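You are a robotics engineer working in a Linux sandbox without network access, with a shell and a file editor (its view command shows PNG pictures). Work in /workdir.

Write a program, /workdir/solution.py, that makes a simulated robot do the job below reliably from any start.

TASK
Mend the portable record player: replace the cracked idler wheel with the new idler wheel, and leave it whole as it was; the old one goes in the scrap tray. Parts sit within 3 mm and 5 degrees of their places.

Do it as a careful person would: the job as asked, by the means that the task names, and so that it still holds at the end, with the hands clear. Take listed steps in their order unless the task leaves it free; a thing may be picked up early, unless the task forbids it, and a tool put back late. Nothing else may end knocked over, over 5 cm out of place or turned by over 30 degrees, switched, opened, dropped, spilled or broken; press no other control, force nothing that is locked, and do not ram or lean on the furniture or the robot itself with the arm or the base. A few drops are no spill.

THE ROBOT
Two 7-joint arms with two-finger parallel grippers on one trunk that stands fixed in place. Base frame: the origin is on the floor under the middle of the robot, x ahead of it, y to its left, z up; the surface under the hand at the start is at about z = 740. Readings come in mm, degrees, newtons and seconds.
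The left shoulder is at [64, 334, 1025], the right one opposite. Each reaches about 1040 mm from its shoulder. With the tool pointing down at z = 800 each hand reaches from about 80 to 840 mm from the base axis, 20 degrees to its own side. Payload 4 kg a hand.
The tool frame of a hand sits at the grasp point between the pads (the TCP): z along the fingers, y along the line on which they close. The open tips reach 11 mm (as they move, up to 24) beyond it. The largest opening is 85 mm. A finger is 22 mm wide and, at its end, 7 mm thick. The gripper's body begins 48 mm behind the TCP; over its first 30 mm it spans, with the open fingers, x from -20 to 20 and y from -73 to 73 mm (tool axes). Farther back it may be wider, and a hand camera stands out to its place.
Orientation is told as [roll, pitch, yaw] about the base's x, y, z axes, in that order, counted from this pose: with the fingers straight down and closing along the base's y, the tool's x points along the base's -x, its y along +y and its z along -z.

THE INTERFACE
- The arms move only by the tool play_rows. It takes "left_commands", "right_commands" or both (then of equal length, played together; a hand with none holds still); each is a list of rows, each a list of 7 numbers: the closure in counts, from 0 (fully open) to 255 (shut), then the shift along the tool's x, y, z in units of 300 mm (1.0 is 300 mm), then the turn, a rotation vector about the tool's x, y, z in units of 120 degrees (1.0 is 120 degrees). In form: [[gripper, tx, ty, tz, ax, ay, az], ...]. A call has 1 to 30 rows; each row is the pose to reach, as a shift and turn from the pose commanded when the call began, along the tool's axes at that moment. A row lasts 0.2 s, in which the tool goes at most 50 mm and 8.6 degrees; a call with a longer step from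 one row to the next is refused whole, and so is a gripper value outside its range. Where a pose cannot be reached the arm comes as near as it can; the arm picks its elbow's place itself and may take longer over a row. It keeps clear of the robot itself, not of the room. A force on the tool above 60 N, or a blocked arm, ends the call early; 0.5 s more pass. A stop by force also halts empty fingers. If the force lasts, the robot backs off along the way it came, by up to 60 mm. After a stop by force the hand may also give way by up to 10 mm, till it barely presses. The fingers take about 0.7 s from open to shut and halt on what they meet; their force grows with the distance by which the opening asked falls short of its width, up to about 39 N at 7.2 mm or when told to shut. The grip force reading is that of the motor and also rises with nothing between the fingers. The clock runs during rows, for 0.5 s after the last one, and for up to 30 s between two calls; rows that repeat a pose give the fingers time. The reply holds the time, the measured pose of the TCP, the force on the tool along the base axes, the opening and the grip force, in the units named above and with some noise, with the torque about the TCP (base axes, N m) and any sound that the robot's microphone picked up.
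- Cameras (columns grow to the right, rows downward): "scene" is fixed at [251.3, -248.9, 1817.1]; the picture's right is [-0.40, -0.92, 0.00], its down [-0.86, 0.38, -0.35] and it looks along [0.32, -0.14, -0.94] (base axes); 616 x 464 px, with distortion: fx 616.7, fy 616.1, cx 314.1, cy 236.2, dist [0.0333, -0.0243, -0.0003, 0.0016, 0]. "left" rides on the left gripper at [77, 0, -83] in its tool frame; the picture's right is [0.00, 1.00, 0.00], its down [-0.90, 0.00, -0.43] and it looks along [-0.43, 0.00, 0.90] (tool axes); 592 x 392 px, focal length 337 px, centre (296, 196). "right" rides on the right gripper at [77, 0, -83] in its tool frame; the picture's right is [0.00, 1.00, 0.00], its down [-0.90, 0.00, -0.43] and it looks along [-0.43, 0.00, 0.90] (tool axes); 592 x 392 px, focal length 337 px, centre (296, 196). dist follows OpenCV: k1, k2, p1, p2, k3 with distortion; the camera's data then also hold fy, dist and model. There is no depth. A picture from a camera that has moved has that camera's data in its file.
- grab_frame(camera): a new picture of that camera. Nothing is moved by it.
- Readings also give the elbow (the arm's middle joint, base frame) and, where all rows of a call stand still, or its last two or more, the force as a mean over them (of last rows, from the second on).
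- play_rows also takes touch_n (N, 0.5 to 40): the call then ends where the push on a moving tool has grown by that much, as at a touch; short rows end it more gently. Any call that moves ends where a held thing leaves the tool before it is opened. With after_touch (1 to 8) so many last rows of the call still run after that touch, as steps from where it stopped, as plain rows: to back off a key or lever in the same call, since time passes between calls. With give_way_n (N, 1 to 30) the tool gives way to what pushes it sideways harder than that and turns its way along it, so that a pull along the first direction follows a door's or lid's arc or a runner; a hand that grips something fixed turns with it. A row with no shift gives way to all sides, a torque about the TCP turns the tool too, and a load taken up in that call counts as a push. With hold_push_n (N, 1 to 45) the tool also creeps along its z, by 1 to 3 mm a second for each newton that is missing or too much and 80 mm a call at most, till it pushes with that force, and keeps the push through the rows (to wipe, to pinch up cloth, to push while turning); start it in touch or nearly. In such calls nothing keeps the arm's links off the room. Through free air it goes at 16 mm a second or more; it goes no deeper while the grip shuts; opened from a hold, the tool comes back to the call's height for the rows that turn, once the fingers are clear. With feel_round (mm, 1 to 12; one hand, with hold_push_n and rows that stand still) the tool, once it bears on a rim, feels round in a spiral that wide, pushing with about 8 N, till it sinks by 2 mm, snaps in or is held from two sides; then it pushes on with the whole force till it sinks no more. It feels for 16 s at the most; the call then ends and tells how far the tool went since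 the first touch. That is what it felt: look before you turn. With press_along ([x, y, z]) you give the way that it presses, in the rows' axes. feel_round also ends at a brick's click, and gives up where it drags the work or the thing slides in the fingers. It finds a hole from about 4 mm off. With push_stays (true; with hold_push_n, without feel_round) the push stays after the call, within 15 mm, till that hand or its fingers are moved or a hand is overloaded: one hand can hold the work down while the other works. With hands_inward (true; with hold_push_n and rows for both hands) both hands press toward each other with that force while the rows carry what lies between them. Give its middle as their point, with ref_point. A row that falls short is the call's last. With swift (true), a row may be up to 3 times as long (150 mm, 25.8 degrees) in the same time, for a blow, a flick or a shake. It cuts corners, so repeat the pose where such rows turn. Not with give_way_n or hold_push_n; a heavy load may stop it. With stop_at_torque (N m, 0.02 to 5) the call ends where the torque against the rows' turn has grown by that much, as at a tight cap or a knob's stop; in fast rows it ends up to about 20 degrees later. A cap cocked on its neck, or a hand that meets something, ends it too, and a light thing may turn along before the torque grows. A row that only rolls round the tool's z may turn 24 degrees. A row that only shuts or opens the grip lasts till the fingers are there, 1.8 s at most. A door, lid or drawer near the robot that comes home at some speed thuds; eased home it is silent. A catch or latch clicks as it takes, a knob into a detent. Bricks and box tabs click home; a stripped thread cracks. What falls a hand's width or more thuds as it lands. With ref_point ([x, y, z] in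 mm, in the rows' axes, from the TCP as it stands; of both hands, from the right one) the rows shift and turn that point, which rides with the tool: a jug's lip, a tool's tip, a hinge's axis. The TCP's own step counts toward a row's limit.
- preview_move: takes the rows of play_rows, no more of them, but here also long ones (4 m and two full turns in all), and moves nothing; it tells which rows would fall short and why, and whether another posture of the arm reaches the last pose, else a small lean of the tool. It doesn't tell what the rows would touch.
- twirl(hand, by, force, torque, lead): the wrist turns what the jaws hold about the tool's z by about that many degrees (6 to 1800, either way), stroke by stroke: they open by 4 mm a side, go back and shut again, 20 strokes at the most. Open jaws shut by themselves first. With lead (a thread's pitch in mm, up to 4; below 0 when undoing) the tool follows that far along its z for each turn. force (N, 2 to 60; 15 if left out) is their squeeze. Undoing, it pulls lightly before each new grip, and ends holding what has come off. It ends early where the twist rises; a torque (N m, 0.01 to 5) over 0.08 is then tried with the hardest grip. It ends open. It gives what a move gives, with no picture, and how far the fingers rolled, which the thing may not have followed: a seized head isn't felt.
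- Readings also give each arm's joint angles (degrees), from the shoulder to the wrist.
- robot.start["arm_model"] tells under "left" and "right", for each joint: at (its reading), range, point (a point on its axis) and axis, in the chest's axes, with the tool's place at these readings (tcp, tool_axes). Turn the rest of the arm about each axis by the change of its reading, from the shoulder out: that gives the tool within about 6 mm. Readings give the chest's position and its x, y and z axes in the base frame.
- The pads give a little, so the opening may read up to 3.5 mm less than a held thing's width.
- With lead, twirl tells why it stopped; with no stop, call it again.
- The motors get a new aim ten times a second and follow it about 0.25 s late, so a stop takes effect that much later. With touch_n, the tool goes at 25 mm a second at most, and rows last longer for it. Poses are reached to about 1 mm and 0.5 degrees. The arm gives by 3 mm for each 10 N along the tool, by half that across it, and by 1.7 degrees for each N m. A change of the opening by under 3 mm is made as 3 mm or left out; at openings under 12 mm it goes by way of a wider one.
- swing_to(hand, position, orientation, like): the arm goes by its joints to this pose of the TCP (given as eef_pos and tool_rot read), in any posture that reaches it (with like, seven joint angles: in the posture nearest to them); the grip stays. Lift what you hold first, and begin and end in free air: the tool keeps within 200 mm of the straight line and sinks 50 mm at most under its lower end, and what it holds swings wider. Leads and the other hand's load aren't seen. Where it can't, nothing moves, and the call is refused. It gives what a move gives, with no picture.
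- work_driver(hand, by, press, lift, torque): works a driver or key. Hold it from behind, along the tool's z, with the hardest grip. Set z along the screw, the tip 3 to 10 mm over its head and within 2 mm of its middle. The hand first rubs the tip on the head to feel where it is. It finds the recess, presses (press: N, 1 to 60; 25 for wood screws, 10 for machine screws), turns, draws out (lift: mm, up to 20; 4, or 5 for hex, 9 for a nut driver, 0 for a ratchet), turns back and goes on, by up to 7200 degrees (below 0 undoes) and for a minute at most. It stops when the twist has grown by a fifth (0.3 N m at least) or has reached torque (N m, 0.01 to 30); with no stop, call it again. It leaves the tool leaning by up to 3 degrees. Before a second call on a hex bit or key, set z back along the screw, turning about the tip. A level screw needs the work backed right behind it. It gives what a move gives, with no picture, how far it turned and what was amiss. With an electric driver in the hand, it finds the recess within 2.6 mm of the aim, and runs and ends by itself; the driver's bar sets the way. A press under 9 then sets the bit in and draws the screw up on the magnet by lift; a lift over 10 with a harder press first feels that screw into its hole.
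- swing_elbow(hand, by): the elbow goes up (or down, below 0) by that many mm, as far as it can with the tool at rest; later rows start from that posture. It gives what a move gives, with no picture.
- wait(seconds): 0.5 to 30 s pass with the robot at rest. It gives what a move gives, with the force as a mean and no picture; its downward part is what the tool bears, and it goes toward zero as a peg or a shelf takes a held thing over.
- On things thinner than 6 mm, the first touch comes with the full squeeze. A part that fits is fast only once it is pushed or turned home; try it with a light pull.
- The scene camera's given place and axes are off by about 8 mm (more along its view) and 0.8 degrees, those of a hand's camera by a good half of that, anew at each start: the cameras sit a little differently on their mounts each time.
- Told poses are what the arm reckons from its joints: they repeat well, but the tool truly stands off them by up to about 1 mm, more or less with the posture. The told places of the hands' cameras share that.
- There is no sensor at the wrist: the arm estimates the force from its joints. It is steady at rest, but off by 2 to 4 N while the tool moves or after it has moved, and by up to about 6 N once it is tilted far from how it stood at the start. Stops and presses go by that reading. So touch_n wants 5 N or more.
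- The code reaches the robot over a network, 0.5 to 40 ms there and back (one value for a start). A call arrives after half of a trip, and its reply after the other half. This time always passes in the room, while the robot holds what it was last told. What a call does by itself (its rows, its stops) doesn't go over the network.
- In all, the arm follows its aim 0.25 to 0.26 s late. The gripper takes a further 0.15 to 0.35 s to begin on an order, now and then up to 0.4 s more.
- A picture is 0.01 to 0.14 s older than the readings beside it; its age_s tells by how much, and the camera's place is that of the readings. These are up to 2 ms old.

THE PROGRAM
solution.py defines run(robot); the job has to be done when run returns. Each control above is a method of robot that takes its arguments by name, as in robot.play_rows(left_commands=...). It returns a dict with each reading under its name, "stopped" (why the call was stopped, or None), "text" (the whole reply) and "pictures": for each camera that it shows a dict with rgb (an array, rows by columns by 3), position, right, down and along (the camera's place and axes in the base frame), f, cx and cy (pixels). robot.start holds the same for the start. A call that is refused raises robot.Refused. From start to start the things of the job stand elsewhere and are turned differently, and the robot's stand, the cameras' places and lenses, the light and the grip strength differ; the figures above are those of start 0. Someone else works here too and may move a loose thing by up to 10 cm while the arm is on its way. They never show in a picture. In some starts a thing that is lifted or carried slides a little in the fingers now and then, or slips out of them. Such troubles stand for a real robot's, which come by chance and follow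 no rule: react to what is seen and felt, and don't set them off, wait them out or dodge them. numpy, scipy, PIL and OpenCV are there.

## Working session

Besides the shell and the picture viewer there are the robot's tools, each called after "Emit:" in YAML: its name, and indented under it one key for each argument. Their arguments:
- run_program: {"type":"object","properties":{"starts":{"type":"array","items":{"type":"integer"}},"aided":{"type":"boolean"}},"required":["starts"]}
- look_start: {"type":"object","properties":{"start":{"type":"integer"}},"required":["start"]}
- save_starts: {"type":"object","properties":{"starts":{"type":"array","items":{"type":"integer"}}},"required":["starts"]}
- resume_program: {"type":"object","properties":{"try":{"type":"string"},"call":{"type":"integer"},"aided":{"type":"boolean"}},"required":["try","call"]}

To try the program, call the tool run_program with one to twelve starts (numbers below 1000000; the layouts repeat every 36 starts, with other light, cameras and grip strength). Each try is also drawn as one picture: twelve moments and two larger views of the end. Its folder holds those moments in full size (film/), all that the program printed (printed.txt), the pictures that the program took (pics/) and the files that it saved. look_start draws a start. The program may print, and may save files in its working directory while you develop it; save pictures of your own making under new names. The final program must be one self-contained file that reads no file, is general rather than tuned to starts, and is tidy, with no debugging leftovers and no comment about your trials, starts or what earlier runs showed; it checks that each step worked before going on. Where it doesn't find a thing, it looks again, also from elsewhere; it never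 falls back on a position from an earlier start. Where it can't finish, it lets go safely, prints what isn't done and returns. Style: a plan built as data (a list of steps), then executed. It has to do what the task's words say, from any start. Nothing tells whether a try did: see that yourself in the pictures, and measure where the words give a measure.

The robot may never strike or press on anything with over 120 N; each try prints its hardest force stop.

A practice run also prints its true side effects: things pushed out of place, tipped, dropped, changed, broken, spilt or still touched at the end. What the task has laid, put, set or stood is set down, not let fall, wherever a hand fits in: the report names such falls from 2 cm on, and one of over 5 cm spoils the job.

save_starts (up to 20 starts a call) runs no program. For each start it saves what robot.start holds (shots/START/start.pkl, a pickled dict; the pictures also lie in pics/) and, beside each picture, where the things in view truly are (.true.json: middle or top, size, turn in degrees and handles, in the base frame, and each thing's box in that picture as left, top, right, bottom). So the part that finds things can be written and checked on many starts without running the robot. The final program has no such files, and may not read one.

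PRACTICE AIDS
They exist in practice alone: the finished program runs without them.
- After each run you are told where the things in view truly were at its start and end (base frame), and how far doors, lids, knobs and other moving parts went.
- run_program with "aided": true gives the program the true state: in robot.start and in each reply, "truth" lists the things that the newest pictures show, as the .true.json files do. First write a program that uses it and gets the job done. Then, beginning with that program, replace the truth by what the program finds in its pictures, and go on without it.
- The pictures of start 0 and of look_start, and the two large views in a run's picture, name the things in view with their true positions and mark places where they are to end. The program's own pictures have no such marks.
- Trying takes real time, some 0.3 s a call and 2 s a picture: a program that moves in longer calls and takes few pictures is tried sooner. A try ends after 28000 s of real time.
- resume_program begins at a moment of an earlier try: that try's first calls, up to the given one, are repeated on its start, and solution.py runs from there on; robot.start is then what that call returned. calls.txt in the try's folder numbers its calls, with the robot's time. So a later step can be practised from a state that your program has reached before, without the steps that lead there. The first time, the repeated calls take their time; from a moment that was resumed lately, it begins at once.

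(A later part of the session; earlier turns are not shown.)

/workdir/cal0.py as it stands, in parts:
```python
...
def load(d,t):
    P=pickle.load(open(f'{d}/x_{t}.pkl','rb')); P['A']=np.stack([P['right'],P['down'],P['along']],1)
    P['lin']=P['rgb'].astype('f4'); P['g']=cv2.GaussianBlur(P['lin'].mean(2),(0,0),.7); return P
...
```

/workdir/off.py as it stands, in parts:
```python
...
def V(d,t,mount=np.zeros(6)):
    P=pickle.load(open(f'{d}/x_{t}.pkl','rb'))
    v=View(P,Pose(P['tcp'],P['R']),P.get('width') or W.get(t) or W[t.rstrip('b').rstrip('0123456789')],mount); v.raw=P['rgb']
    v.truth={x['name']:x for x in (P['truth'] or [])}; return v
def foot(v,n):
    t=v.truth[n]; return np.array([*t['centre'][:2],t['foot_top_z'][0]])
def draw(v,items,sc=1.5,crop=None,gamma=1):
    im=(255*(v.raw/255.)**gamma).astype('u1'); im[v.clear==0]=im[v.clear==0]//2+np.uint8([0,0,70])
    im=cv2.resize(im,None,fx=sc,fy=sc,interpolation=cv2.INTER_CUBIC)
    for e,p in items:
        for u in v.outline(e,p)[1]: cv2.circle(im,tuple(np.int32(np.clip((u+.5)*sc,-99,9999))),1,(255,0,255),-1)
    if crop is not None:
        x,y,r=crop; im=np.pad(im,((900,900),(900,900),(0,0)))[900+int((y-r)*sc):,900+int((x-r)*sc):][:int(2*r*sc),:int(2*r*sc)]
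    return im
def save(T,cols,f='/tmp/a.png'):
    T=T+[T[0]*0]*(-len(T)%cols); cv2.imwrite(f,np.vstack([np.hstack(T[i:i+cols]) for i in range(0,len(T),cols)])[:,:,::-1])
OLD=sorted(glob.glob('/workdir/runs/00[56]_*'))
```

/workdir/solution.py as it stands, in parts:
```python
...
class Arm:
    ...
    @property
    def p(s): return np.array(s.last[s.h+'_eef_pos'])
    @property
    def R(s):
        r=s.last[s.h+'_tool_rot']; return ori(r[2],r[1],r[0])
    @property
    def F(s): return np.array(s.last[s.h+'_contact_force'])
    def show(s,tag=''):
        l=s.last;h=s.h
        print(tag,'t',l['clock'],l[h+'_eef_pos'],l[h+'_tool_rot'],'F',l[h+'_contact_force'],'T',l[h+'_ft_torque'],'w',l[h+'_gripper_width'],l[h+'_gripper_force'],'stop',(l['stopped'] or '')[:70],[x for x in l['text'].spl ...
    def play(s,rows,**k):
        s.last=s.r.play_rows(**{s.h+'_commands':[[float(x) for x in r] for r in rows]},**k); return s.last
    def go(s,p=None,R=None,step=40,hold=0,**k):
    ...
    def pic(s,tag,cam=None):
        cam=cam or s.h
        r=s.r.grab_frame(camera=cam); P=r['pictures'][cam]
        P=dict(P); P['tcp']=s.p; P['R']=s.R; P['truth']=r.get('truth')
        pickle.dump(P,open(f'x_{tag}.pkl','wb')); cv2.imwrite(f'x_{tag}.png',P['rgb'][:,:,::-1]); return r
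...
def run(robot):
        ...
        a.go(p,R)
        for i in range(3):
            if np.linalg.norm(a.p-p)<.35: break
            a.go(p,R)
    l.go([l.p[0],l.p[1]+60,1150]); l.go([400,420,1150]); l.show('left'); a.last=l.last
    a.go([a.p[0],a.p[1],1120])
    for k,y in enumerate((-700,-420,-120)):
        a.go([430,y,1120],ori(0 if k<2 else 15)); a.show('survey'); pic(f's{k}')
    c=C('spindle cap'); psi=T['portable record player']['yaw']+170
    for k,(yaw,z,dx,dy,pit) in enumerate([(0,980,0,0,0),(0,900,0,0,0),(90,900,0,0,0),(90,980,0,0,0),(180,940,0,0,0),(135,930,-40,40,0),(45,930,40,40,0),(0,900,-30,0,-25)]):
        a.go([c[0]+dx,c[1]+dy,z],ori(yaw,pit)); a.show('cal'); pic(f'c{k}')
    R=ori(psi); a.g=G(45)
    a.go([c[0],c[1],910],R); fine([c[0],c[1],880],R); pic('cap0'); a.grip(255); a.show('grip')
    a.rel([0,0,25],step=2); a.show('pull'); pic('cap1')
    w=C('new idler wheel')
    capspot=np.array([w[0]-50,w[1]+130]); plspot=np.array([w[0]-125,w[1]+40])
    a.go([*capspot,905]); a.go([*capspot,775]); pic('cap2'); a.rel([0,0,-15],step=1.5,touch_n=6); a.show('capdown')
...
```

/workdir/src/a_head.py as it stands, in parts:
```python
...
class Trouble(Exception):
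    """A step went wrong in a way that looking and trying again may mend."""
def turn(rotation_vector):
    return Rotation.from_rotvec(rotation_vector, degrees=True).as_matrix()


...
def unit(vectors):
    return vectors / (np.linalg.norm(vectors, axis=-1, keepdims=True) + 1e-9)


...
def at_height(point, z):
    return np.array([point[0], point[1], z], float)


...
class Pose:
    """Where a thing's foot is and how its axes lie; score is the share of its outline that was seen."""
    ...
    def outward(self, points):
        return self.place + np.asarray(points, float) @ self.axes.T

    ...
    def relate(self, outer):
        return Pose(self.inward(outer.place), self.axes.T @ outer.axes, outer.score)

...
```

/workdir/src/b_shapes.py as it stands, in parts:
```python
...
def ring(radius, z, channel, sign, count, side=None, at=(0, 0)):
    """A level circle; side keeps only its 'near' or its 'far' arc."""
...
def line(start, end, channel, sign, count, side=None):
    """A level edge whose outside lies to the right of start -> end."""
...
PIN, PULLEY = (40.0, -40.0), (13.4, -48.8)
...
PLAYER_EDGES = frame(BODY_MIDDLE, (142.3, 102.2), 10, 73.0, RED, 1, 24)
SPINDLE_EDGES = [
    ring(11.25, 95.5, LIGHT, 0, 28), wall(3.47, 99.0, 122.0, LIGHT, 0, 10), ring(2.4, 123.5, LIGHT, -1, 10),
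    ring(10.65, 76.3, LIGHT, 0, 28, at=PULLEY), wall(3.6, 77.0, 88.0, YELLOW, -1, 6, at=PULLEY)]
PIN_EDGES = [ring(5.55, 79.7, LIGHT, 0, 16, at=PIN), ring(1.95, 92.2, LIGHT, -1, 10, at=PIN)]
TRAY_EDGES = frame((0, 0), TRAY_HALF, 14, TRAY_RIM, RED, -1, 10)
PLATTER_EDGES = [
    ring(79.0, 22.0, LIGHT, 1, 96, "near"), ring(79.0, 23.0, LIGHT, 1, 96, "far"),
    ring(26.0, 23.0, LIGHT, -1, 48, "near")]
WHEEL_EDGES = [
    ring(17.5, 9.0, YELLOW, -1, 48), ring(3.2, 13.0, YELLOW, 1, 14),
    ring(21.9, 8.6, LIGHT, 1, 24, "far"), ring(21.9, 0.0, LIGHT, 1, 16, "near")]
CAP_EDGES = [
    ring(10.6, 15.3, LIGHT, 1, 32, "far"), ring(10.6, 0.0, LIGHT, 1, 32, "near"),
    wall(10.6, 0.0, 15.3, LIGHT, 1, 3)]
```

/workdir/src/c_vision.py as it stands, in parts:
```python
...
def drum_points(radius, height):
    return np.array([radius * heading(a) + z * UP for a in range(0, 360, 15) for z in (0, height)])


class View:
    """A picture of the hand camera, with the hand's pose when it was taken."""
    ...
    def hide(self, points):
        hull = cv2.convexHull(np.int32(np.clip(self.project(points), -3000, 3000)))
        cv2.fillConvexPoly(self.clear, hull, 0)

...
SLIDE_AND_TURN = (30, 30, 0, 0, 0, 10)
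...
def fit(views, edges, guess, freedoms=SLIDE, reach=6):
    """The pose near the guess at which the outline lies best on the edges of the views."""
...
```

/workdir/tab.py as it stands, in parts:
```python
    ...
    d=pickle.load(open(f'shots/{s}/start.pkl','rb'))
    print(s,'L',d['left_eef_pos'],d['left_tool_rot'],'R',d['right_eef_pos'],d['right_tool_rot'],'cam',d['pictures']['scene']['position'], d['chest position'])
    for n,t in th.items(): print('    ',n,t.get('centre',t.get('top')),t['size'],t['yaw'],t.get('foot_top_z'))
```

View /tmp/a.png

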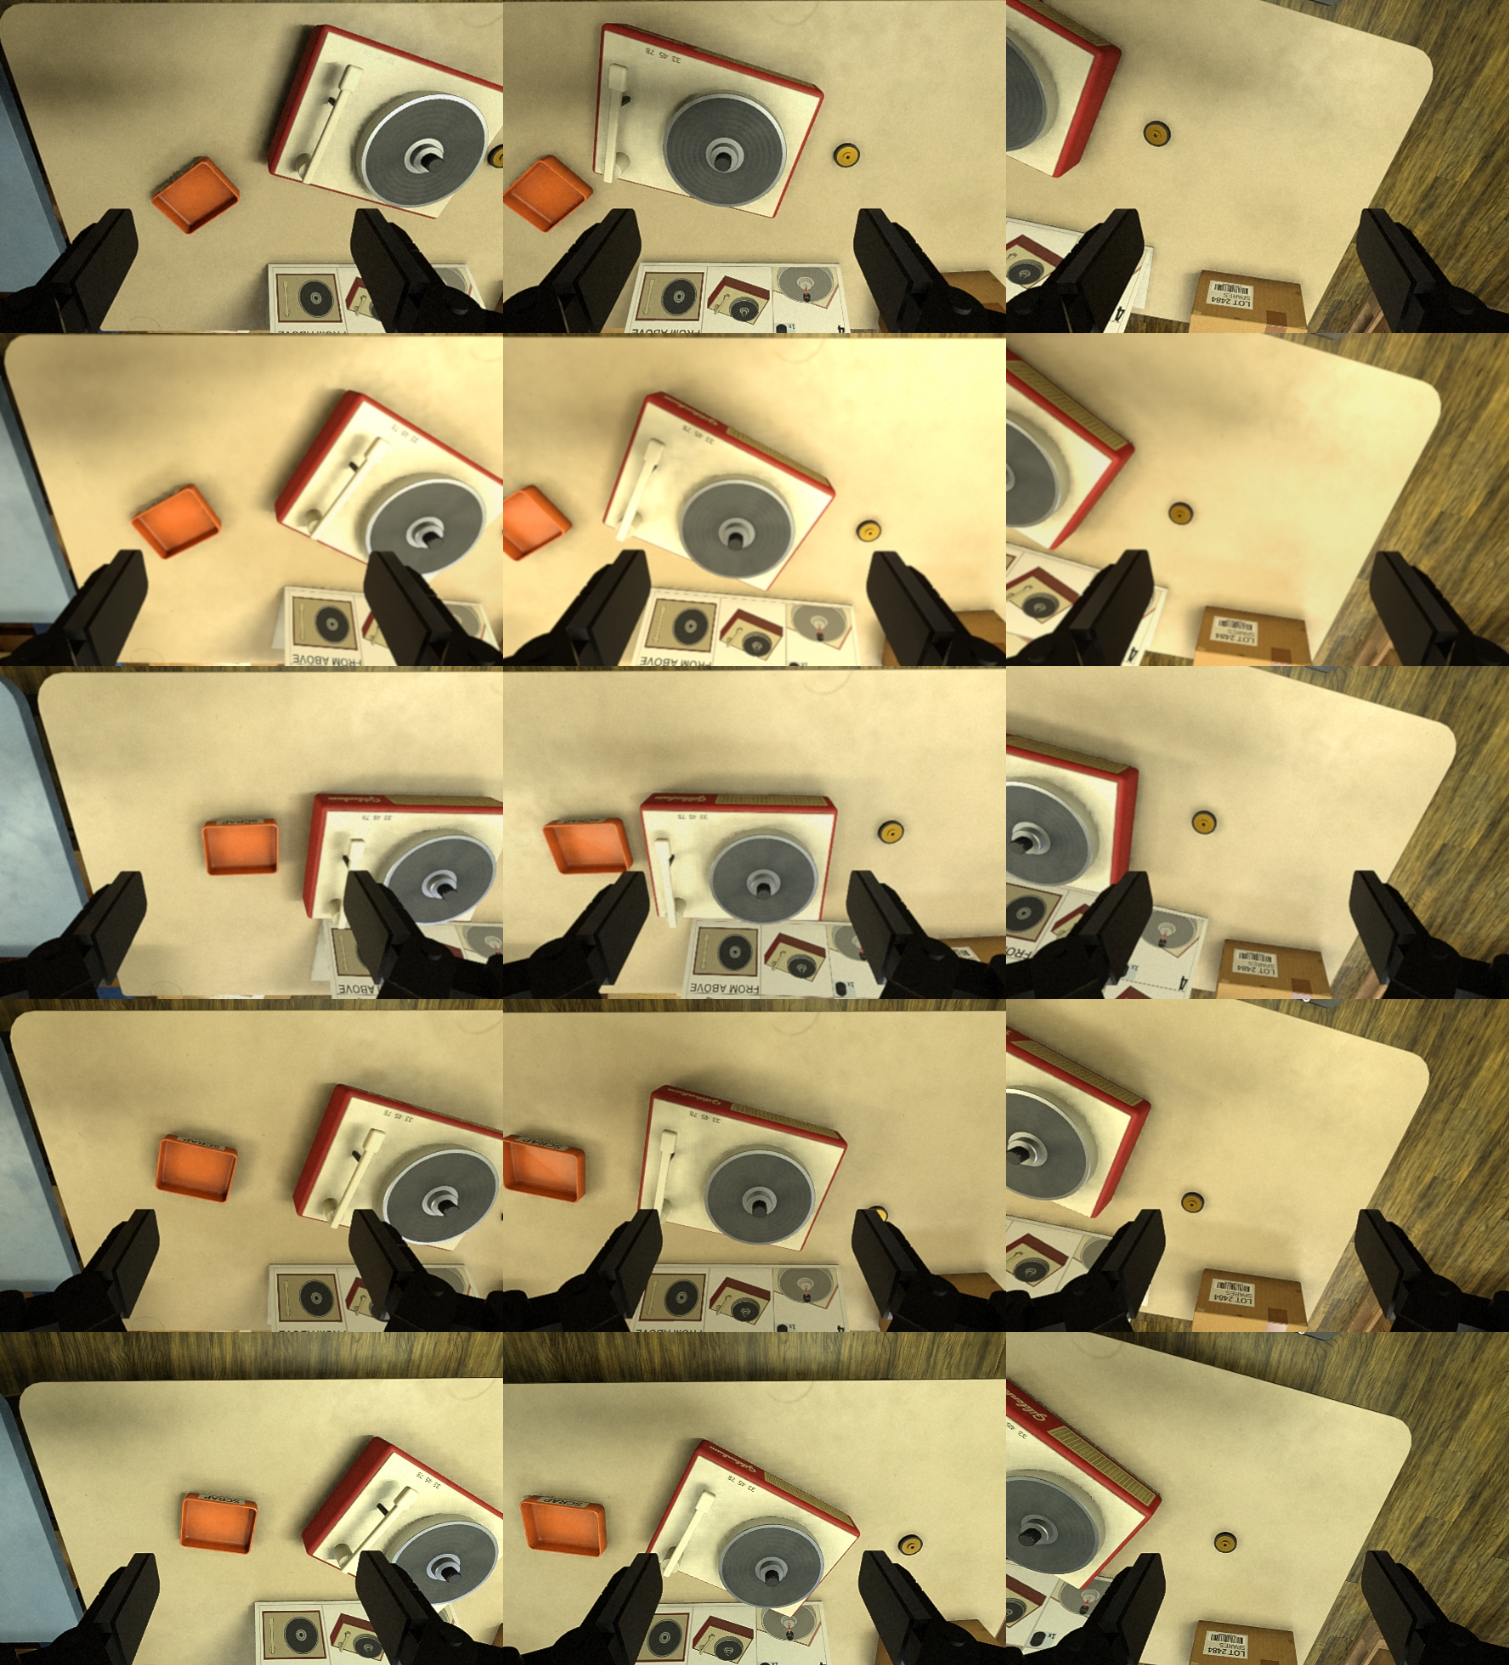

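```bash
cd /workdir; python3 - <<'E'
from off import *
cal=pickle.load(open('cal3.pkl','rb'))
T=[]
for d in (OLD[0],OLD[3],OLD[5]):
    m,p,ax=cal[d]
    for t in ('cap0','cap1','cap2','cap3','r1','r3','w3','w6','pl3','q3'):
        v=V(d,t,m); v.clear[:]=1
        T.append(draw(v,[],1.3,(296,270,120),gamma=.7))
save(T,5)
E
```

```text
(no output)
```

View /tmp/a.png

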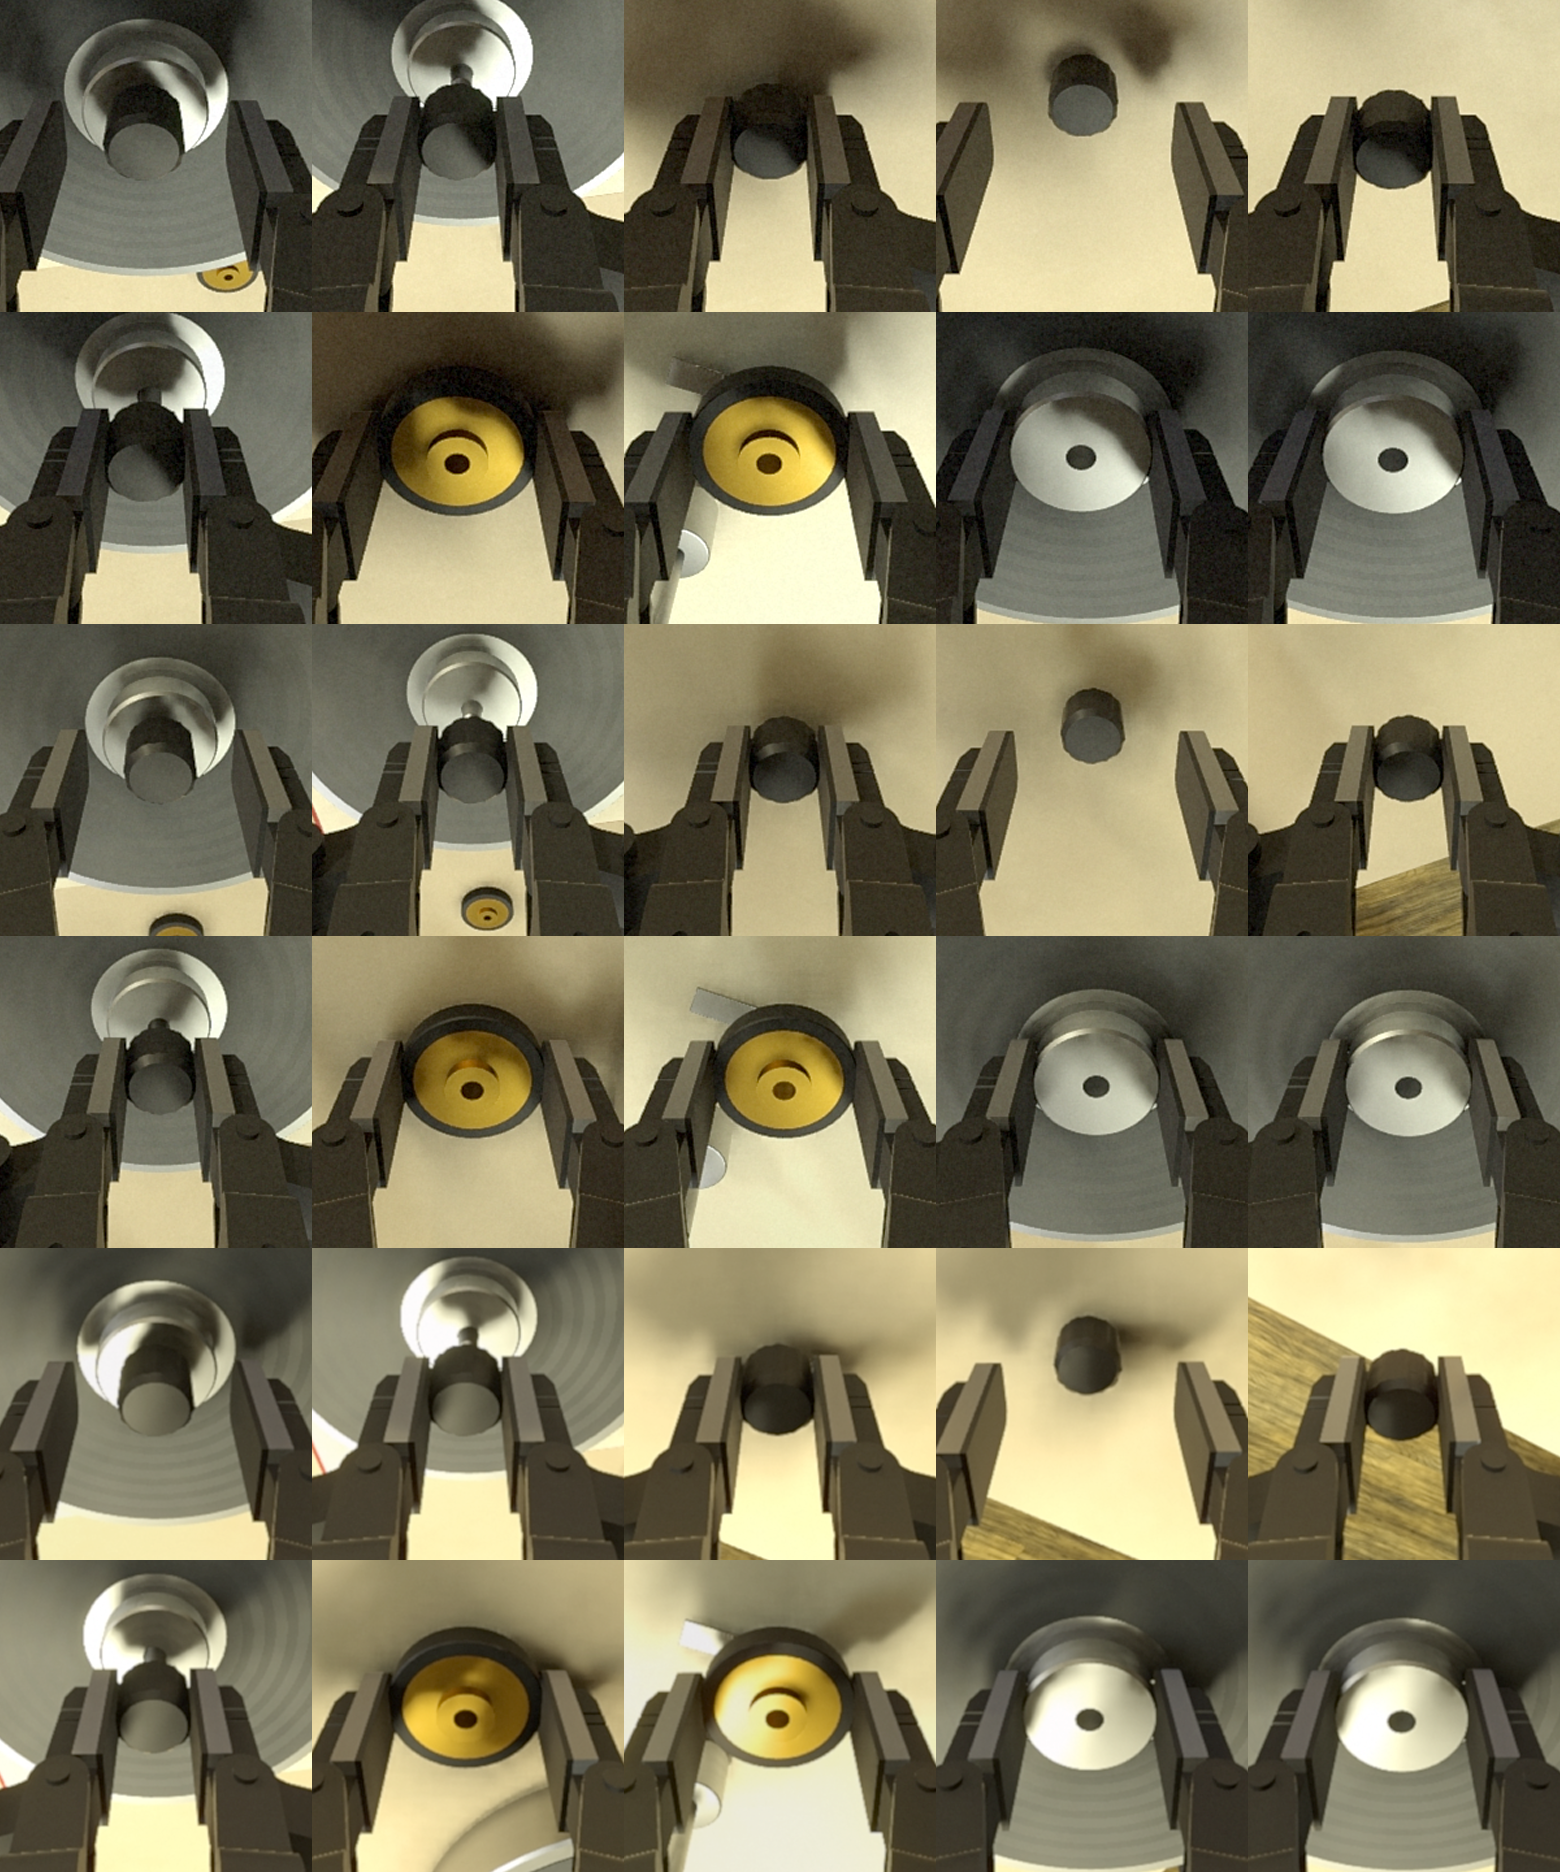

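```bash
cd /workdir; cat > src/d_hand.py <<'E'
# ---------------------------------------------------------------- the hand

DOWN = np.diag([-1.0, 1.0, -1.0])
ARM_REACH = 712.0                      # from the shoulder to the wrist
LIGHT_TOUCH = 6.0


def attitude(yaw, lean=0.0):
    """The tool's axes: fingers down, turned by yaw, leaning about the line on which they close."""
    return turn(yaw * UP) @ DOWN @ turn([0, lean, 0])


def wrist_yaw(axes):
    """The tool's yaw, counted the way round that the wrist can turn."""
    return (np.degrees(np.arctan2(-axes[0, 1], axes[1, 1])) + 35) % 360 - 35


def angle_between(a, b):
    return float(np.degrees(Rotation.from_matrix(a.T @ b).magnitude()))


def between(start, end, step):
    """Poses that lead from start to end in steps that a row allows."""
    low, high = wrist_yaw(start.axes), wrist_yaw(end.axes)
    first, last = turn(-low * UP) @ start.axes, turn(-high * UP) @ end.axes
    rest = Rotation.from_matrix(first.T @ last).as_rotvec(degrees=True)
    count = max(np.linalg.norm(end.place - start.place) / step, np.hypot(high - low, np.linalg.norm(rest)) / 7.5)
    shares = np.linspace(0, 1, int(np.ceil(count + 1e-6)) + 1)[1:]
    return [Pose(start.place + s * (end.place - start.place),
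                 turn((low + s * (high - low)) * UP) @ first @ turn(s * rest)) for s in shares]


class Hand:
    """One arm, its gripper and its camera."""

    def __init__(self, robot, side):
        self.robot, self.side, self.reply = robot, side, robot.start
        self.closure, self.sounds, self.mount = 0.0, [], np.zeros(6)
        model = robot.start["arm_model"][side]
        self.shoulder = np.add(robot.start["chest position"], model["point"][1])
        self.wrist = np.linalg.norm(np.subtract(model["point"][5], model["tcp"]))

    @property
    def tool(self):
        turned = Rotation.from_euler("xyz", self.reply[self.side + "_tool_rot"], degrees=True)
        return Pose(np.array(self.reply[self.side + "_eef_pos"], float), turned.as_matrix() @ DOWN)

    @property
    def opening(self):
        return self.reply[self.side + "_gripper_width"]

    @property
    def push(self):
        return self.reply[self.side + "_contact_force"][2]

    def within_reach(self, tool):
        """This pose, drawn level toward the shoulder as far as the arm's length asks."""
        arm = tool.outward([0, 0, -self.wrist]) - self.shoulder
        excess = np.hypot(*arm[:2]) - np.sqrt(max(ARM_REACH ** 2 - arm[2] ** 2, 0))
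        return Pose(tool.place - max(excess, 0) * unit(at_height(arm, 0)), tool.axes)

    def play(self, poses, **guards):
        """One call through these poses; tells why it was stopped, if it was."""
        steps = [self.tool.relate(pose) for pose in poses]
        rows = [[self.closure, *(step.place / 300), *(Rotation.from_matrix(step.axes).as_rotvec(degrees=True) / 120)]
                for step in steps]
        self.reply = self.robot.play_rows(**{self.side + "_commands": np.array(rows).tolist()}, **guards)
        self.sounds += [line for line in self.reply["text"].splitlines() if line.startswith("heard")]
        return self.reply["stopped"]

    def move(self, *stations, step=40.0, **guards):
        """Go through the stations.  With a guard, tells whether that stopped the hand."""
        poses = [self.tool]
        for station in stations:
            poses += between(poses[-1], station, step)
        poses = poses[1:] + ([] if guards else poses[-1:] * 2)
        while poses:
            rows = [pose for pose in poses[:30] if abs(wrist_yaw(pose.axes) - wrist_yaw(self.tool.axes)) < 165]
            stopped = self.play(rows, **guards)
            if stopped:
                if guards:
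                    return True
                raise Trouble(f"the arm was stopped: {stopped}")
            if np.linalg.norm(self.tool.place - rows[-1].place) > 6 or angle_between(self.tool.axes, rows[-1].axes) > 4:
                raise Trouble("the arm falls short")
            poses = poses[len(rows):]
        return False

    def shift(self, by, **options):
        return self.move(Pose(self.tool.place + by, self.tool.axes), **options)

    def settle(self, pose):
        """Come to the pose as exactly as the arm can tell."""
        for _ in range(4):
            if np.linalg.norm(self.tool.place - pose.place) < 0.3 and angle_between(self.tool.axes, pose.axes) < 0.3:
                break
            self.move(pose)

    def set_opening(self, width, wait=True):
        """Without wait, the fingers go there during the next move."""
        self.closure = float(np.clip((85 - width) * 3, 0, 255))
        if wait:
            self.play([self.tool] * 2)

    def look(self):
        self.reply = self.robot.grab_frame(camera=self.side)
        return View(self.reply["pictures"][self.side], self.tool, self.opening, self.mount)


E
cat > e4.py <<'E'
def run(robot):
    print([k for k in robot.start])
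    T={t['name']:t for t in robot.start['truth']}
    l=Hand(robot,'left'); h=Hand(robot,'right')
    l.move(Pose(l.tool.place+[0,60,0],l.tool.axes),Pose(np.array([400,420,1150.]),l.tool.axes))
    def rep(tag):
        print(tag,h.tool.place,round(wrist_yaw(h.tool.axes)),h.reply['right_joint angles'])
    h.move(Pose(at_height(h.tool.place,1120),h.tool.axes))
    for p,ys in (((450,-760,1120),(0,)),((450,-500,1120),(0,)),((450,-240,1120),(0,)),((450,20,1120),(0,30)),((450,20,930),(0,100,200,290,315)),((620,-100,930),(315,200,100,0)),((450,-350,930),(0,-25,150,290,315)),((450,-750,930),(290,260,150,0,-25))):
        for y in ys:
            try: h.move(Pose(np.array(p,float),attitude(y))); rep(y)
            except Trouble as e: rep(f'{y} {e}')
    c=np.array(T['spindle cap']['centre']); h.set_opening(0,False)
    h.move(Pose(at_height(c,930),attitude(60)),Pose(at_height(c,906),attitude(60)))
    print(h.shift(-25*UP,step=1.5,touch_n=6)); print(h.reply['text'])
    for i in range(4):
        h.shift(-3*UP,step=1.5,touch_n=40); print(h.tool.place,h.push)
    h.shift(30*UP); v=h.look(); print([k for k in h.reply]); print(h.reply['text'])
E
cat src/[a-d]_*.py e4.py > solution.py
```

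```text
(no output)
```

Emit:
run_program:
  starts: [4]
  aided: true

```text
start 4: the program crashed; ended at 90 s after 34 calls; force stops 0; side effects: none; picture: runs/007_start4/film.png
truly, at the start (base frame, mm): portable record player middle [599.0, -421.0, 801.0], turned -40.0 degrees; new idler wheel middle [596.0, -75.0, 746.0], turned 31.0 degrees; silver platter middle [571.0, -391.0, 835.0], turned -40.0 degrees; spindle cap middle [572.0, -391.0, 861.0], turned -40.0 degrees; idler scrap top [600.0, -771.0, 744.0], turned -117.0 degrees
truly, at the end (base frame, mm): portable record player middle [599.0, -421.0, 801.0], turned -40.0 degrees; new idler wheel middle [596.0, -75.0, 746.0], turned 31.0 degrees; silver platter middle [572.0, -391.0, 835.0], turned -40.0 degrees; spindle cap middle [572.0, -391.0, 861.0], turned -40.0 degrees; idler scrap top [600.0, -771.0, 744.0], turned -117.0 degrees; leaflet middle [947.0, -403.0, 873.0], turned -92.0 degrees; scrap tray middle [600.0, -771.0, 755.0], turned -117.0 degrees
6  929.1] 0 [49.5, 48.6, 93.1, 108.8, -49.5, 80.1, -123.2]
-25 [ 450.  -350.4  930.3] -25 [49.2, 53.4, 98.2, 108.7, -52.9, 85.3, -144.3]
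150 [ 449.8 -350.   930.4] 150 [36.3, 24.9, 54.6, 108.3, -23.7, 59.0, -1.8]
290 [ 450.1 -350.1  930.1] 290 [13.3, 19.3, 21.3, 107.4, -8.2, 55.0, 121.8]
315 [ 449.7 -350.1  930.2] 315 [8.2, 18.8, 14.9, 107.5, -6.0, 54.5, 144.5]
290 [ 449.8 -750.5  930.1] 290 [-37.1, 41.6, 20.3, 68.7, -14.2, 72.0, 167.1]
260 [ 449.8 -749.6  929.8] 260 [-33.1, 42.6, 28.2, 68.7, -19.5, 73.3, 140.4]
150 [ 450.  -749.7  930. ] 150 [-22.6, 47.9, 52.4, 69.6, -36.8, 78.9, 41.8]
0 [ 450.1 -749.8  930.1] 0 [-15.2, 59.9, 81.0, 69.8, -58.5, 92.4, -96.7]
-25 [ 449.9 -750.7  929.7] -25 [-15.3, 61.7, 84.2, 69.5, -61.4, 94.8, -120.5]
True
clock: 84.1
left_eef_pos: [399.8, 419.9, 1149.5]
left_tool_rot: [0.0, 0.0, 0.0]
left_contact_force: [0.0, -1.7, -1.8]
left_ft_torque: [0.3, 0.11, -0.18]
left_gripper_width: 85.1
left_gripper_force: 0.0
left_joint angles: [-72.0, 18.1, -79.0, 80.6, 17.9, 95.5, 175.3]
left_elbow: [89.0, 451.9, 1427.2]
right_eef_pos: [572.8, -390.7, 893.6]
right_tool_rot: [0.0, -0.1, 60.0]
right_contact_force: [-0.7, -3.2, 4.0]
right_ft_torque: [0.45, -0.24, 0.22]
right_gripper_width: 0.0
right_gripper_force: 27.7
right_joint angles: [30.6, 55.2, 76.1, 86.8, -54.0, 80.5, -71.2]
right_elbow: [365.9, -161.0, 1260.0]
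right joints allow a turn about the tool's z of: [110.0, -330.0]
chest position: [-0.1, -0.1, 1024.9]
chest axes: [[1.0, 0.0, 0.0], [0.0, 1.0, 0.0], [0.0, 0.0, 1.0]]
stopped in row 11 (right hand): the force on the tool changed by as much as was asked; the commanded pose now lies on the row's line, as far along as the tool got
[ 572.8 -390.7  893.5] 9.4
[ 572.8 -390.7  893.5] 14.8
[ 572.8 -390.7  893.5] 20.1
[ 572.8 -390.7  893.4] 25.5
Traceback (most recent call last):
  File "solution.py", line 496, in run
    h.shift(30*UP); v=h.look(); print([k for k in h.reply]); print(h.reply['text'])
    ~~~~~~~^^^^^^^
  File "solution.py", line 459, in shift
    return self.move(Pose(self.tool.place + by, self.tool.axes), **options)
           ~~~~~~~~~^^^^^^^^^^^^^^^^^^^^^^^^^^^^^^^^^^^^^^^^^^^^^^^^^^^^^^^
  File "solution.py", line 454, in move
    raise Trouble("the arm falls short")
<run_path>.Trouble: the arm falls short
```

```bash
cd /workdir; head -18 runs/007_start4/printed.txt | cut -c1-600; grep -h -A8 "^grip" runs/006_start1/printed.txt | head -12 | cut -c1-260
```

```text
['stopped', 'text', 'clock', 'left_eef_pos', 'left_tool_rot', 'left_contact_force', 'left_ft_torque', 'left_gripper_width', 'left_gripper_force', 'left_joint angles', 'left_elbow', 'right_eef_pos', 'right_tool_rot', 'right_contact_force', 'right_ft_torque', 'right_gripper_width', 'right_gripper_force', 'right_joint angles', 'right_elbow', 'chest position', 'chest axes', 'truth', 'pictures', 'arm_model']
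0 [ 450.1 -759.8 1120. ] 0 [-40.5, 41.9, 25.6, 32.6, -17.6, 107.6, -125.4]
0 [ 450.5 -499.9 1120.4] 0 [-6.0, 15.7, 24.9, 75.4, -6.5, 90.3, -150.0]
0 [ 450.  -240.2 1120. ] 0 [59.1, 17.6, 65.3, 81.1, -16.0, 91.3, -175.3]
0 the arm falls short [ 449.4  -37.8 1118.9] 0 [73.0, 50.5, 105.2, 63.7, -57.1, 117.5, -175.5]
30 [ 450.5   19.9 1120.5] 30 [72.3, 46.5, 89.3, 53.9, -52.4, 113.3, -160.6]
0 [450.6  20.  929.7] 0 [79.9, 63.3, 93.5, 81.9, -64.0, 96.8, -175.5]
100 [449.6  20.3 930.7] 100 [78.6, 53.0, 77.3, 81.9, -51.5, 84.9, -82.5]
200 [449.8  19.8 929.4] 200 [72.3, 43.5, 56.7, 81.5, -36.4, 74.6, 6.6]
290 [449.8  20.  929.8] 290 [61.5, 37.0, 33.8, 81.3, -20.9, 67.8, 84.7]
315 [450.3  19.9 930.2] 315 [57.8, 36.1, 27.7, 80.8, -17.4, 67.4, 107.2]
315 [ 619.8 -100.3  929.6] 315 [33.8, 47.0, 26.6, 59.5, -19.6, 77.6, 124.6]
200 [619.8 -99.6 930.2] 200 [43.1, 51.5, 50.8, 60.6, -38.0, 82.7, 19.7]
100 [620.3 -99.8 929.3] 100 [48.2, 57.7, 68.9, 60.6, -51.9, 89.7, -73.8]
0 [ 620.3 -100.5  930.4] 0 [49.9, 63.3, 82.3, 60.2, -62.8, 97.0, -170.0]
0 [ 449.4 -349.6  929.1] 0 [49.5, 48.6, 93.1, 108.8, -49.5, 80.1, -123.2]
-25 [ 450.  -350.4  930.3] -25 [49.2, 53.4, 98.2, 108.7, -52.9, 85.3, -144.3]
150 [ 449.8 -350.   930.4] 150 [36.3, 24.9, 54.6, 108.3, -23.7, 59.0, -1.8]
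grip t 40.4 [582.1, -450.7, 879.3] [-0.1, 0.1, 51.7] F [3.0, -1.4, -0.1] T [-0.02, 0.33, -0.09] w 21.6 36.4 stop  []
pull t 43.5 [582.1, -450.2, 904.4] [0.0, 0.2, 51.7] F [0.8, -1.1, -0.7] T [0.24, 0.31, 0.02] w 21.6 37.2 stop  ['heard: pop']
   truth spindle cap [582.0, -450.0, 886.0] 0
   truth spindle cap [584.0, -87.0, 756.0] 0
capdown t 49.8 [583.9, -85.9, 767.0] [0.1, 0.1, 51.7] F [1.6, -0.1, 1.5] T [0.25, 0.54, -0.05] w 21.6 36.6 stop stopped in row 9 (right hand): the force on the tool changed by as muc []
   truth spindle cap [584.0, -87.0, 748.0] 0
grip t 67.2 [582.4, -450.5, 865.7] [-0.2, 0.1, 52.3] F [0.5, -0.7, 3.9] T [0.14, 0.16, -0.01] w 37.3 36.8 stop  []
 t 69.9 [582.2, -450.9, 924.3] [-0.1, 0.1, 52.3] F [0.9, 0.0, -3.6] T [0.24, 0.34, -0.1] w 37.3 36.6 stop  []
   truth silver platter [582.0, -451.0, 893.0] 0
pldown t 76.5 [509.3, -177.8, 787.2] [-0.1, -0.1, 51.8] F [1.2, -1.5, -2.4] T [0.28, 0.4, 0.05] w 37.3 37.3 stop stopped in row 8 (right hand): the force on the tool changed by as muc []
   truth silver platter [509.0, -179.0, 757.0] 0
grip t 96.6 [528.2, -467.1, 842.2] [-0.3, -0.4, 52.0] F [0.5, -0.5, 1.5] T [0.14, 0.41, 0.09] w 43.2 36.5 stop  []
```

```bash
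cd /workdir; python3 - <<'E'
s=open('src/b_shapes.py').read()
s=s.replace("PLATTER_EDGES = [\n","MAT_EDGES = [\n").replace('''    ring(26.0, 23.0, LIGHT, -1, 48, "near")]
''','''    ring(26.0, 23.0, LIGHT, -1, 48, "near")]
PLATTER_EDGES = MAT_EDGES + [ring(4.0, 34.0, LIGHT, 1, 20), ring(18.5, 34.0, LIGHT, -1, 40, "far")]
''')
open('src/b_shapes.py','w').write(s)
s=open('src/c_vision.py').read()
s=s.replace("PLATTER_EDGES","MAT_EDGES")
open('src/c_vision.py','w').write(s)
s=open('src/d_hand.py').read()
s=s.replace('''            if np.linalg.norm(self.tool.place - rows[-1].place) > 6 or angle_between(self.tool.axes, rows[-1].axes) > 4:
                raise Trouble("the arm falls short")
''','''            if not self.is_at(rows[-1], 6):
                # The arm gives under a load, so a move that begins under one ends short.
                if self.play(between(self.tool, rows[-1], step)[:30], **guards) or not self.is_at(rows[-1], 6):
                    raise Trouble("the arm falls short")
''').replace('''            if np.linalg.norm(self.tool.place - pose.place) < 0.3 and angle_between(self.tool.axes, pose.axes) < 0.3:
                break
            self.move(pose)
''','''            if not self.is_at(pose, 0.3):
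                self.move(pose)
''').replace('''    def within_reach(''','''    def is_at(self, pose, tolerance):
        return max(np.linalg.norm(self.tool.place - pose.place), angle_between(self.tool.axes, pose.axes)) < tolerance

    def within_reach(''')
open('src/d_hand.py','w').write(s)
E
cat > t4.py <<'E'
from off import *
cal=pickle.load(open('cal3.pkl','rb'))
for d in OLD:
    m,p,ax=cal[d]; P=Pose(at_height(p,740),ax); pin=P.outward([*PIN,79.5])
    o=fit([V(d,'o3',m)],WHEEL_EDGES,Pose(pin)); out=[]
    for t in ('o2','o4','o5'): q=fit([V(d,t,m)],WHEEL_EDGES,Pose(pin)); out.append(f'{t} {(q.place-o.place)[:2]} {q.score:.2f}')
    for t in ('p0','p2','w5','o7','w9'):
        v=V(d,t,m)
        if t in('w5','o7'): v.hide(Pose(v.tool.place-23.5*UP).outward(drum_points(25,13)))
        a=fit([v],PLAYER_EDGES+SPINDLE_EDGES,P,SLIDE_AND_TURN,6)
        b=fit([v],SPINDLE_EDGES+(PIN_EDGES if t!='w9' else []),a,(5,5,0,0,0,.1),3)
        out.append(f'{t} {(b.outward([*PIN,79.5])-o.place)[:2]} {a.score:.2f} {b.score:.2f}')
    print(d[-7:],*out,sep=' | ')
print('platter')
for d in OLD:
    m,p,ax=cal[d]; P=Pose(at_height(p,740),ax); out=[]
    o=fit([V(d,'pl2',m)],PLATTER_EDGES,Pose(p))
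    for t in ('cap0','pl0','q5','r2','r3','r5'): q=fit([V(d,t,m)],MAT_EDGES,Pose(p)); out.append(f'{t} {(q.place-o.place)[:2]} {q.score:.2f}')
    v=V(d,'w9',m); a=fit([v],PLAYER_EDGES+SPINDLE_EDGES,P,SLIDE_AND_TURN,6); b=fit([v],SPINDLE_EDGES,a,(5,5,0,0,0,.1),3); out.append(f'w9 {(b.place-o.place)[:2]}')
    for t in ('q2','q3'):
        v=V(d,t,m); v.hide(Pose(v.tool.place-46*UP).outward(drum_points(90,23))); a=fit([v],PLAYER_EDGES,P,SLIDE_AND_TURN,6); out.append(f'{t} {(a.place-o.place)[:2]} {a.score:.2f}')
    print(d[-7:],f'{o.score:.2f}',*out,sep=' | ')
print('cap')
for d in OLD:
    m,p,ax=cal[d]; out=[]
    for t in ('cap0','cap1','cap2','cap3','cap4','r0','r1','r2','r3','r5'):
        v=V(d,t,m)
        if 'spindle cap' not in v.truth: continue
        g=foot(v,'spindle cap'); q=fit([v],CAP_EDGES,Pose(g)); out.append(f'{t} {(q.place-g)[:2].round(1)} {q.score:.2f}')
    print(d[-7:],*out,sep='|')
E
python3 t4.py
```

```text
_start0 | o2 [ 0.04 -0.03] 0.94 | o4 [0.11 0.09] 0.94 | o5 [0.13 0.39] 0.95 | p0 [0.09 0.11] 0.73 0.80 | p2 [-0.13 -0.01] 0.83 0.85 | w5 [0.55 0.26] 0.16 0.15 | o7 [ 0.15 -0.4 ] 0.35 0.47 | w9 [0.42 0.14] 0.73 0.71
_start1 | o2 [-0.1   0.28] 0.98 | o4 [-0.01  0.3 ] 0.93 | o5 [-0.27  0.32] 0.93 | p0 [0.01 0.32] 0.63 0.68 | p2 [ 0.04 -0.18] 0.71 0.77 | w5 [ 0.23 -0.64] 0.21 0.15 | o7 [ 0.27 -0.3 ] 0.32 0.45 | w9 [-0.26 -0.04] 0.58 0.59
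start16 | o2 [-0.08 -0.05] 0.98 | o4 [0.03 0.04] 0.95 | o5 [-0.12  0.1 ] 0.96 | p0 [-0.72  0.35] 0.66 0.73 | p2 [-0.08 -0.21] 0.76 0.77 | w5 [-0.   -0.33] 0.20 0.16 | o7 [-0.17 -0.44] 0.35 0.47 | w9 [-0.8  -0.11] 0.61 0.66
_start2 | o2 [-0.26 -0.16] 0.99 | o4 [ 0.11 -0.5 ] 0.96 | o5 [ 0.33 -0.53] 0.97 | p0 [-0.24  0.29] 0.74 0.85 | p2 [-0.24 -0.4 ] 0.78 0.83 | w5 [ 0.13 -0.34] 0.25 0.15 | o7 [-0.24 -0.21] 0.33 0.45 | w9 [-0.53  0.15] 0.67 0.76
_start3 | o2 [0.9  0.49] 0.96 | o4 [ 0.74 -0.02] 0.96 | o5 [0.42 0.13] 0.96 | p0 [1.62 0.26] 0.79 0.90 | p2 [ 0.81 -0.14] 0.70 0.77 | w5 [ 0.6  -0.26] 0.25 0.29 | o7 [1.52 0.41] 0.37 0.53 | w9 [ 0.57 -0.01] 0.64 0.69
_start5 | o2 [0.33 0.1 ] 0.94 | o4 [0.37 0.33] 0.96 | o5 [-0.   -0.04] 0.95 | p0 [0.17 0.12] 0.72 0.77 | p2 [0.4  0.42] 0.80 0.81 | w5 [0.15 0.77] 0.22 0.11 | o7 [ 0.32 -0.28] 0.34 0.45 | w9 [ 0.27 -0.28] 0.61 0.63
_start9 | o2 [ 0.09 -0.08] 0.98 | o4 [ 0.12 -0.46] 0.98 | o5 [0.27 0.19] 0.91 | p0 [ 0.43 -0.18] 0.95 0.95 | p2 [ 0.18 -0.04] 0.85 0.87 | w5 [-0.19 -0.06] 0.37 0.26 | o7 [ 0.53 -0.08] 0.48 0.56 | w9 [ 0.39 -0.32] 0.89 0.83
platter
_start0 | 0.91 | cap0 [ 1.01 -0.95] 1.00 | pl0 [ 0.06 -0.39] 1.00 | q5 [ 0.41 -0.85] 1.00 | r2 [ 0.28 -0.7 ] 1.00 | r3 [ 0.49 -0.6 ] 1.00 | r5 [ 0.46 -0.9 ] 1.00 | w9 [ 0.47 -0.59] | q2 [ 0.99 -0.58] 0.04 | q3 [-0.92 -0.47] 0.08
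_start1 | 0.80 | cap0 [ 0.22 -0.2 ] 1.00 | pl0 [ 0.25 -0.49] 1.00 | q5 [-0.26 -0.28] 1.00 | r2 [-0.24 -0.68] 0.93 | r3 [ 0.05 -0.67] 0.92 | r5 [-0.13 -0.22] 1.00 | w9 [-0.24 -0.28] | q2 [-0.07 -0.78] 0.06 | q3 [-0.92  0.33] 0.10
start16 | 0.88 | cap0 [-0.1   0.26] 1.00 | pl0 [-0.47 -0.15] 1.00 | q5 [-0.04 -0.21] 1.00 | r2 [-0.11 -0.14] 1.00 | r3 [ 0.18 -0.47] 1.00 | r5 [-0.   -0.35] 1.00 | w9 [-0.22 -0.49] | q2 [-1.06 -1.33] 0.10 | q3 [-1.7   0.13] 0.15
_start2 | 0.92 | cap0 [-0.35  0.24] 1.00 | pl0 [-0.41  0.14] 1.00 | q5 [-0.67 -0.18] 1.00 | r2 [-0.61 -0.27] 1.00 | r3 [-0.37 -0.71] 1.00 | r5 [-0.38 -0.34] 1.00 | w9 [-0.39  0.08] | q2 [-0.63  1.03] 0.12 | q3 [-0.84  0.54] 0.15
_start3 | 0.81 | cap0 [0.46 0.36] 0.86 | pl0 [0.76 0.32] 0.88 | q5 [1.13 0.06] 0.85 | r2 [1.48 0.06] 1.00 | r3 [1.07 0.16] 0.95 | r5 [1.06 0.05] 1.00 | w9 [-0.12  0.77] | q2 [1.82 0.42] 0.15 | q3 [2.03 0.09] 0.15
_start5 | 0.73 | cap0 [0.22 0.12] 1.00 | pl0 [-0.37 -0.11] 1.00 | q5 [0.04 0.05] 1.00 | r2 [-0.11  0.35] 1.00 | r3 [0.15 0.27] 1.00 | r5 [0.01 0.36] 1.00 | w9 [ 0.22 -0.12] | q2 [-0.22 -0.32] 0.00 | q3 [-1.29 -1.33] 0.10
_start9 | 0.86 | cap0 [-0.43 -0.1 ] 0.96 | pl0 [ 0.07 -0.33] 1.00 | q5 [0.7  0.28] 1.00 | r2 [1.29 0.21] 1.00 | r3 [ 0.71 -0.06] 0.97 | r5 [0.86 0.03] 0.99 | w9 [ 0.14 -0.17] | q2 [ 0.14 -0.78] 0.10 | q3 [0.45 0.27] 0.19
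cap
_start0|cap0 [-0.5  0.1] 0.84|cap1 [-0.6  0.8] 1.00|cap2 [-0.7  0.2] 0.89|cap3 [-0.2  0.6] 1.00|cap4 [-0.4  0.4] 0.97|r0 [-0.5  0.5] 1.00|r1 [0.4 1.3] 0.95|r2 [-0.1  1. ] 1.00|r3 [-0.2  0.8] 0.95|r5 [-0.5  0.6] 0.84
_start1|cap0 [1.  2.4] 0.92|cap1 [1.3 2.3] 1.00|cap2 [1.2 2.6] 1.00|cap3 [1.1 3.4] 1.00|cap4 [0.9 3.3] 1.00|r0 [1. 3.] 1.00|r1 [0.9 3. ] 1.00|r2 [0. 0.] 0.00|r3 [0. 0.] 0.00|r5 [0. 0.] 0.00
start16|cap0 [-0.1 -1.3] 0.68|cap1 [-0.3 -1.8] 1.00|cap2 [-0.2 -2. ] 1.00|cap3 [-0.2 -1.7] 1.00|cap4 [-0.9 -1.7] 1.00|r0 [-1.8 -1. ] 1.00|r1 [-0.1 -2. ] 1.00|r2 [ 0.1 -1.5] 0.90|r3 [ 0.3 -2. ] 0.85|r5 [-0.3 -1.9] 0.76
_start2|cap0 [ 0.2 -0.4] 0.95|cap1 [ 0.1 -1. ] 1.00|cap2 [ 0.6 -0.3] 1.00|cap3 [-0.4 -0.4] 1.00|cap4 [-0.4 -0.2] 1.00|r0 [-0.7  0.5] 1.00|r1 [-0.1 -0.1] 1.00|r2 [ 0.9 -0.1] 1.00|r3 [ 0.7 -1. ] 0.90|r5 [ 0.3 -0.4] 1.00
_start3|cap0 [-1.6 -2. ] 0.97|cap1 [-0.8 -1.5] 0.95|cap2 [-1.  -1.7] 0.95|cap3 [-1.3 -2.6] 1.00|cap4 [-0.6 -2.1] 1.00|r0 [ 0.1 -1.2] 1.00|r1 [-0.6 -1.7] 1.00|r2 [-1.2 -1.5] 1.00|r3 [-1.3 -1.8] 0.90|r5 [-1.8 -2.7] 0.89
_start5|cap0 [-0.3  1. ] 0.82|cap1 [-1.   1.6] 0.95|cap2 [-1.2  1. ] 0.95|cap3 [-0.7  1. ] 0.95|cap4 [-1.1  0.3] 1.00|r0 [-1.2  0.1] 1.00|r1 [-0.3  0.6] 1.00|r2 [-1.2  1.8] 0.95|r3 [-0.8  0.9] 0.95|r5 [-0.8  0.7] 0.79
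_start9|cap0 [-0.6  0.3] 0.76|cap1 [-0.4  0.7] 0.90|cap2 [ 0.7 -0.2] 1.00|cap3 [ 0.3 -0.5] 1.00|cap4 [ 0.4 -0.6] 1.00|r0 [ 0.4 -0.5] 1.00|r1 [ 0.8 -0.7] 1.00|r2 [-0.2  0.1] 1.00|r3 [0.3 0.7] 0.95|r5 [-0.   0.7] 0.66
```

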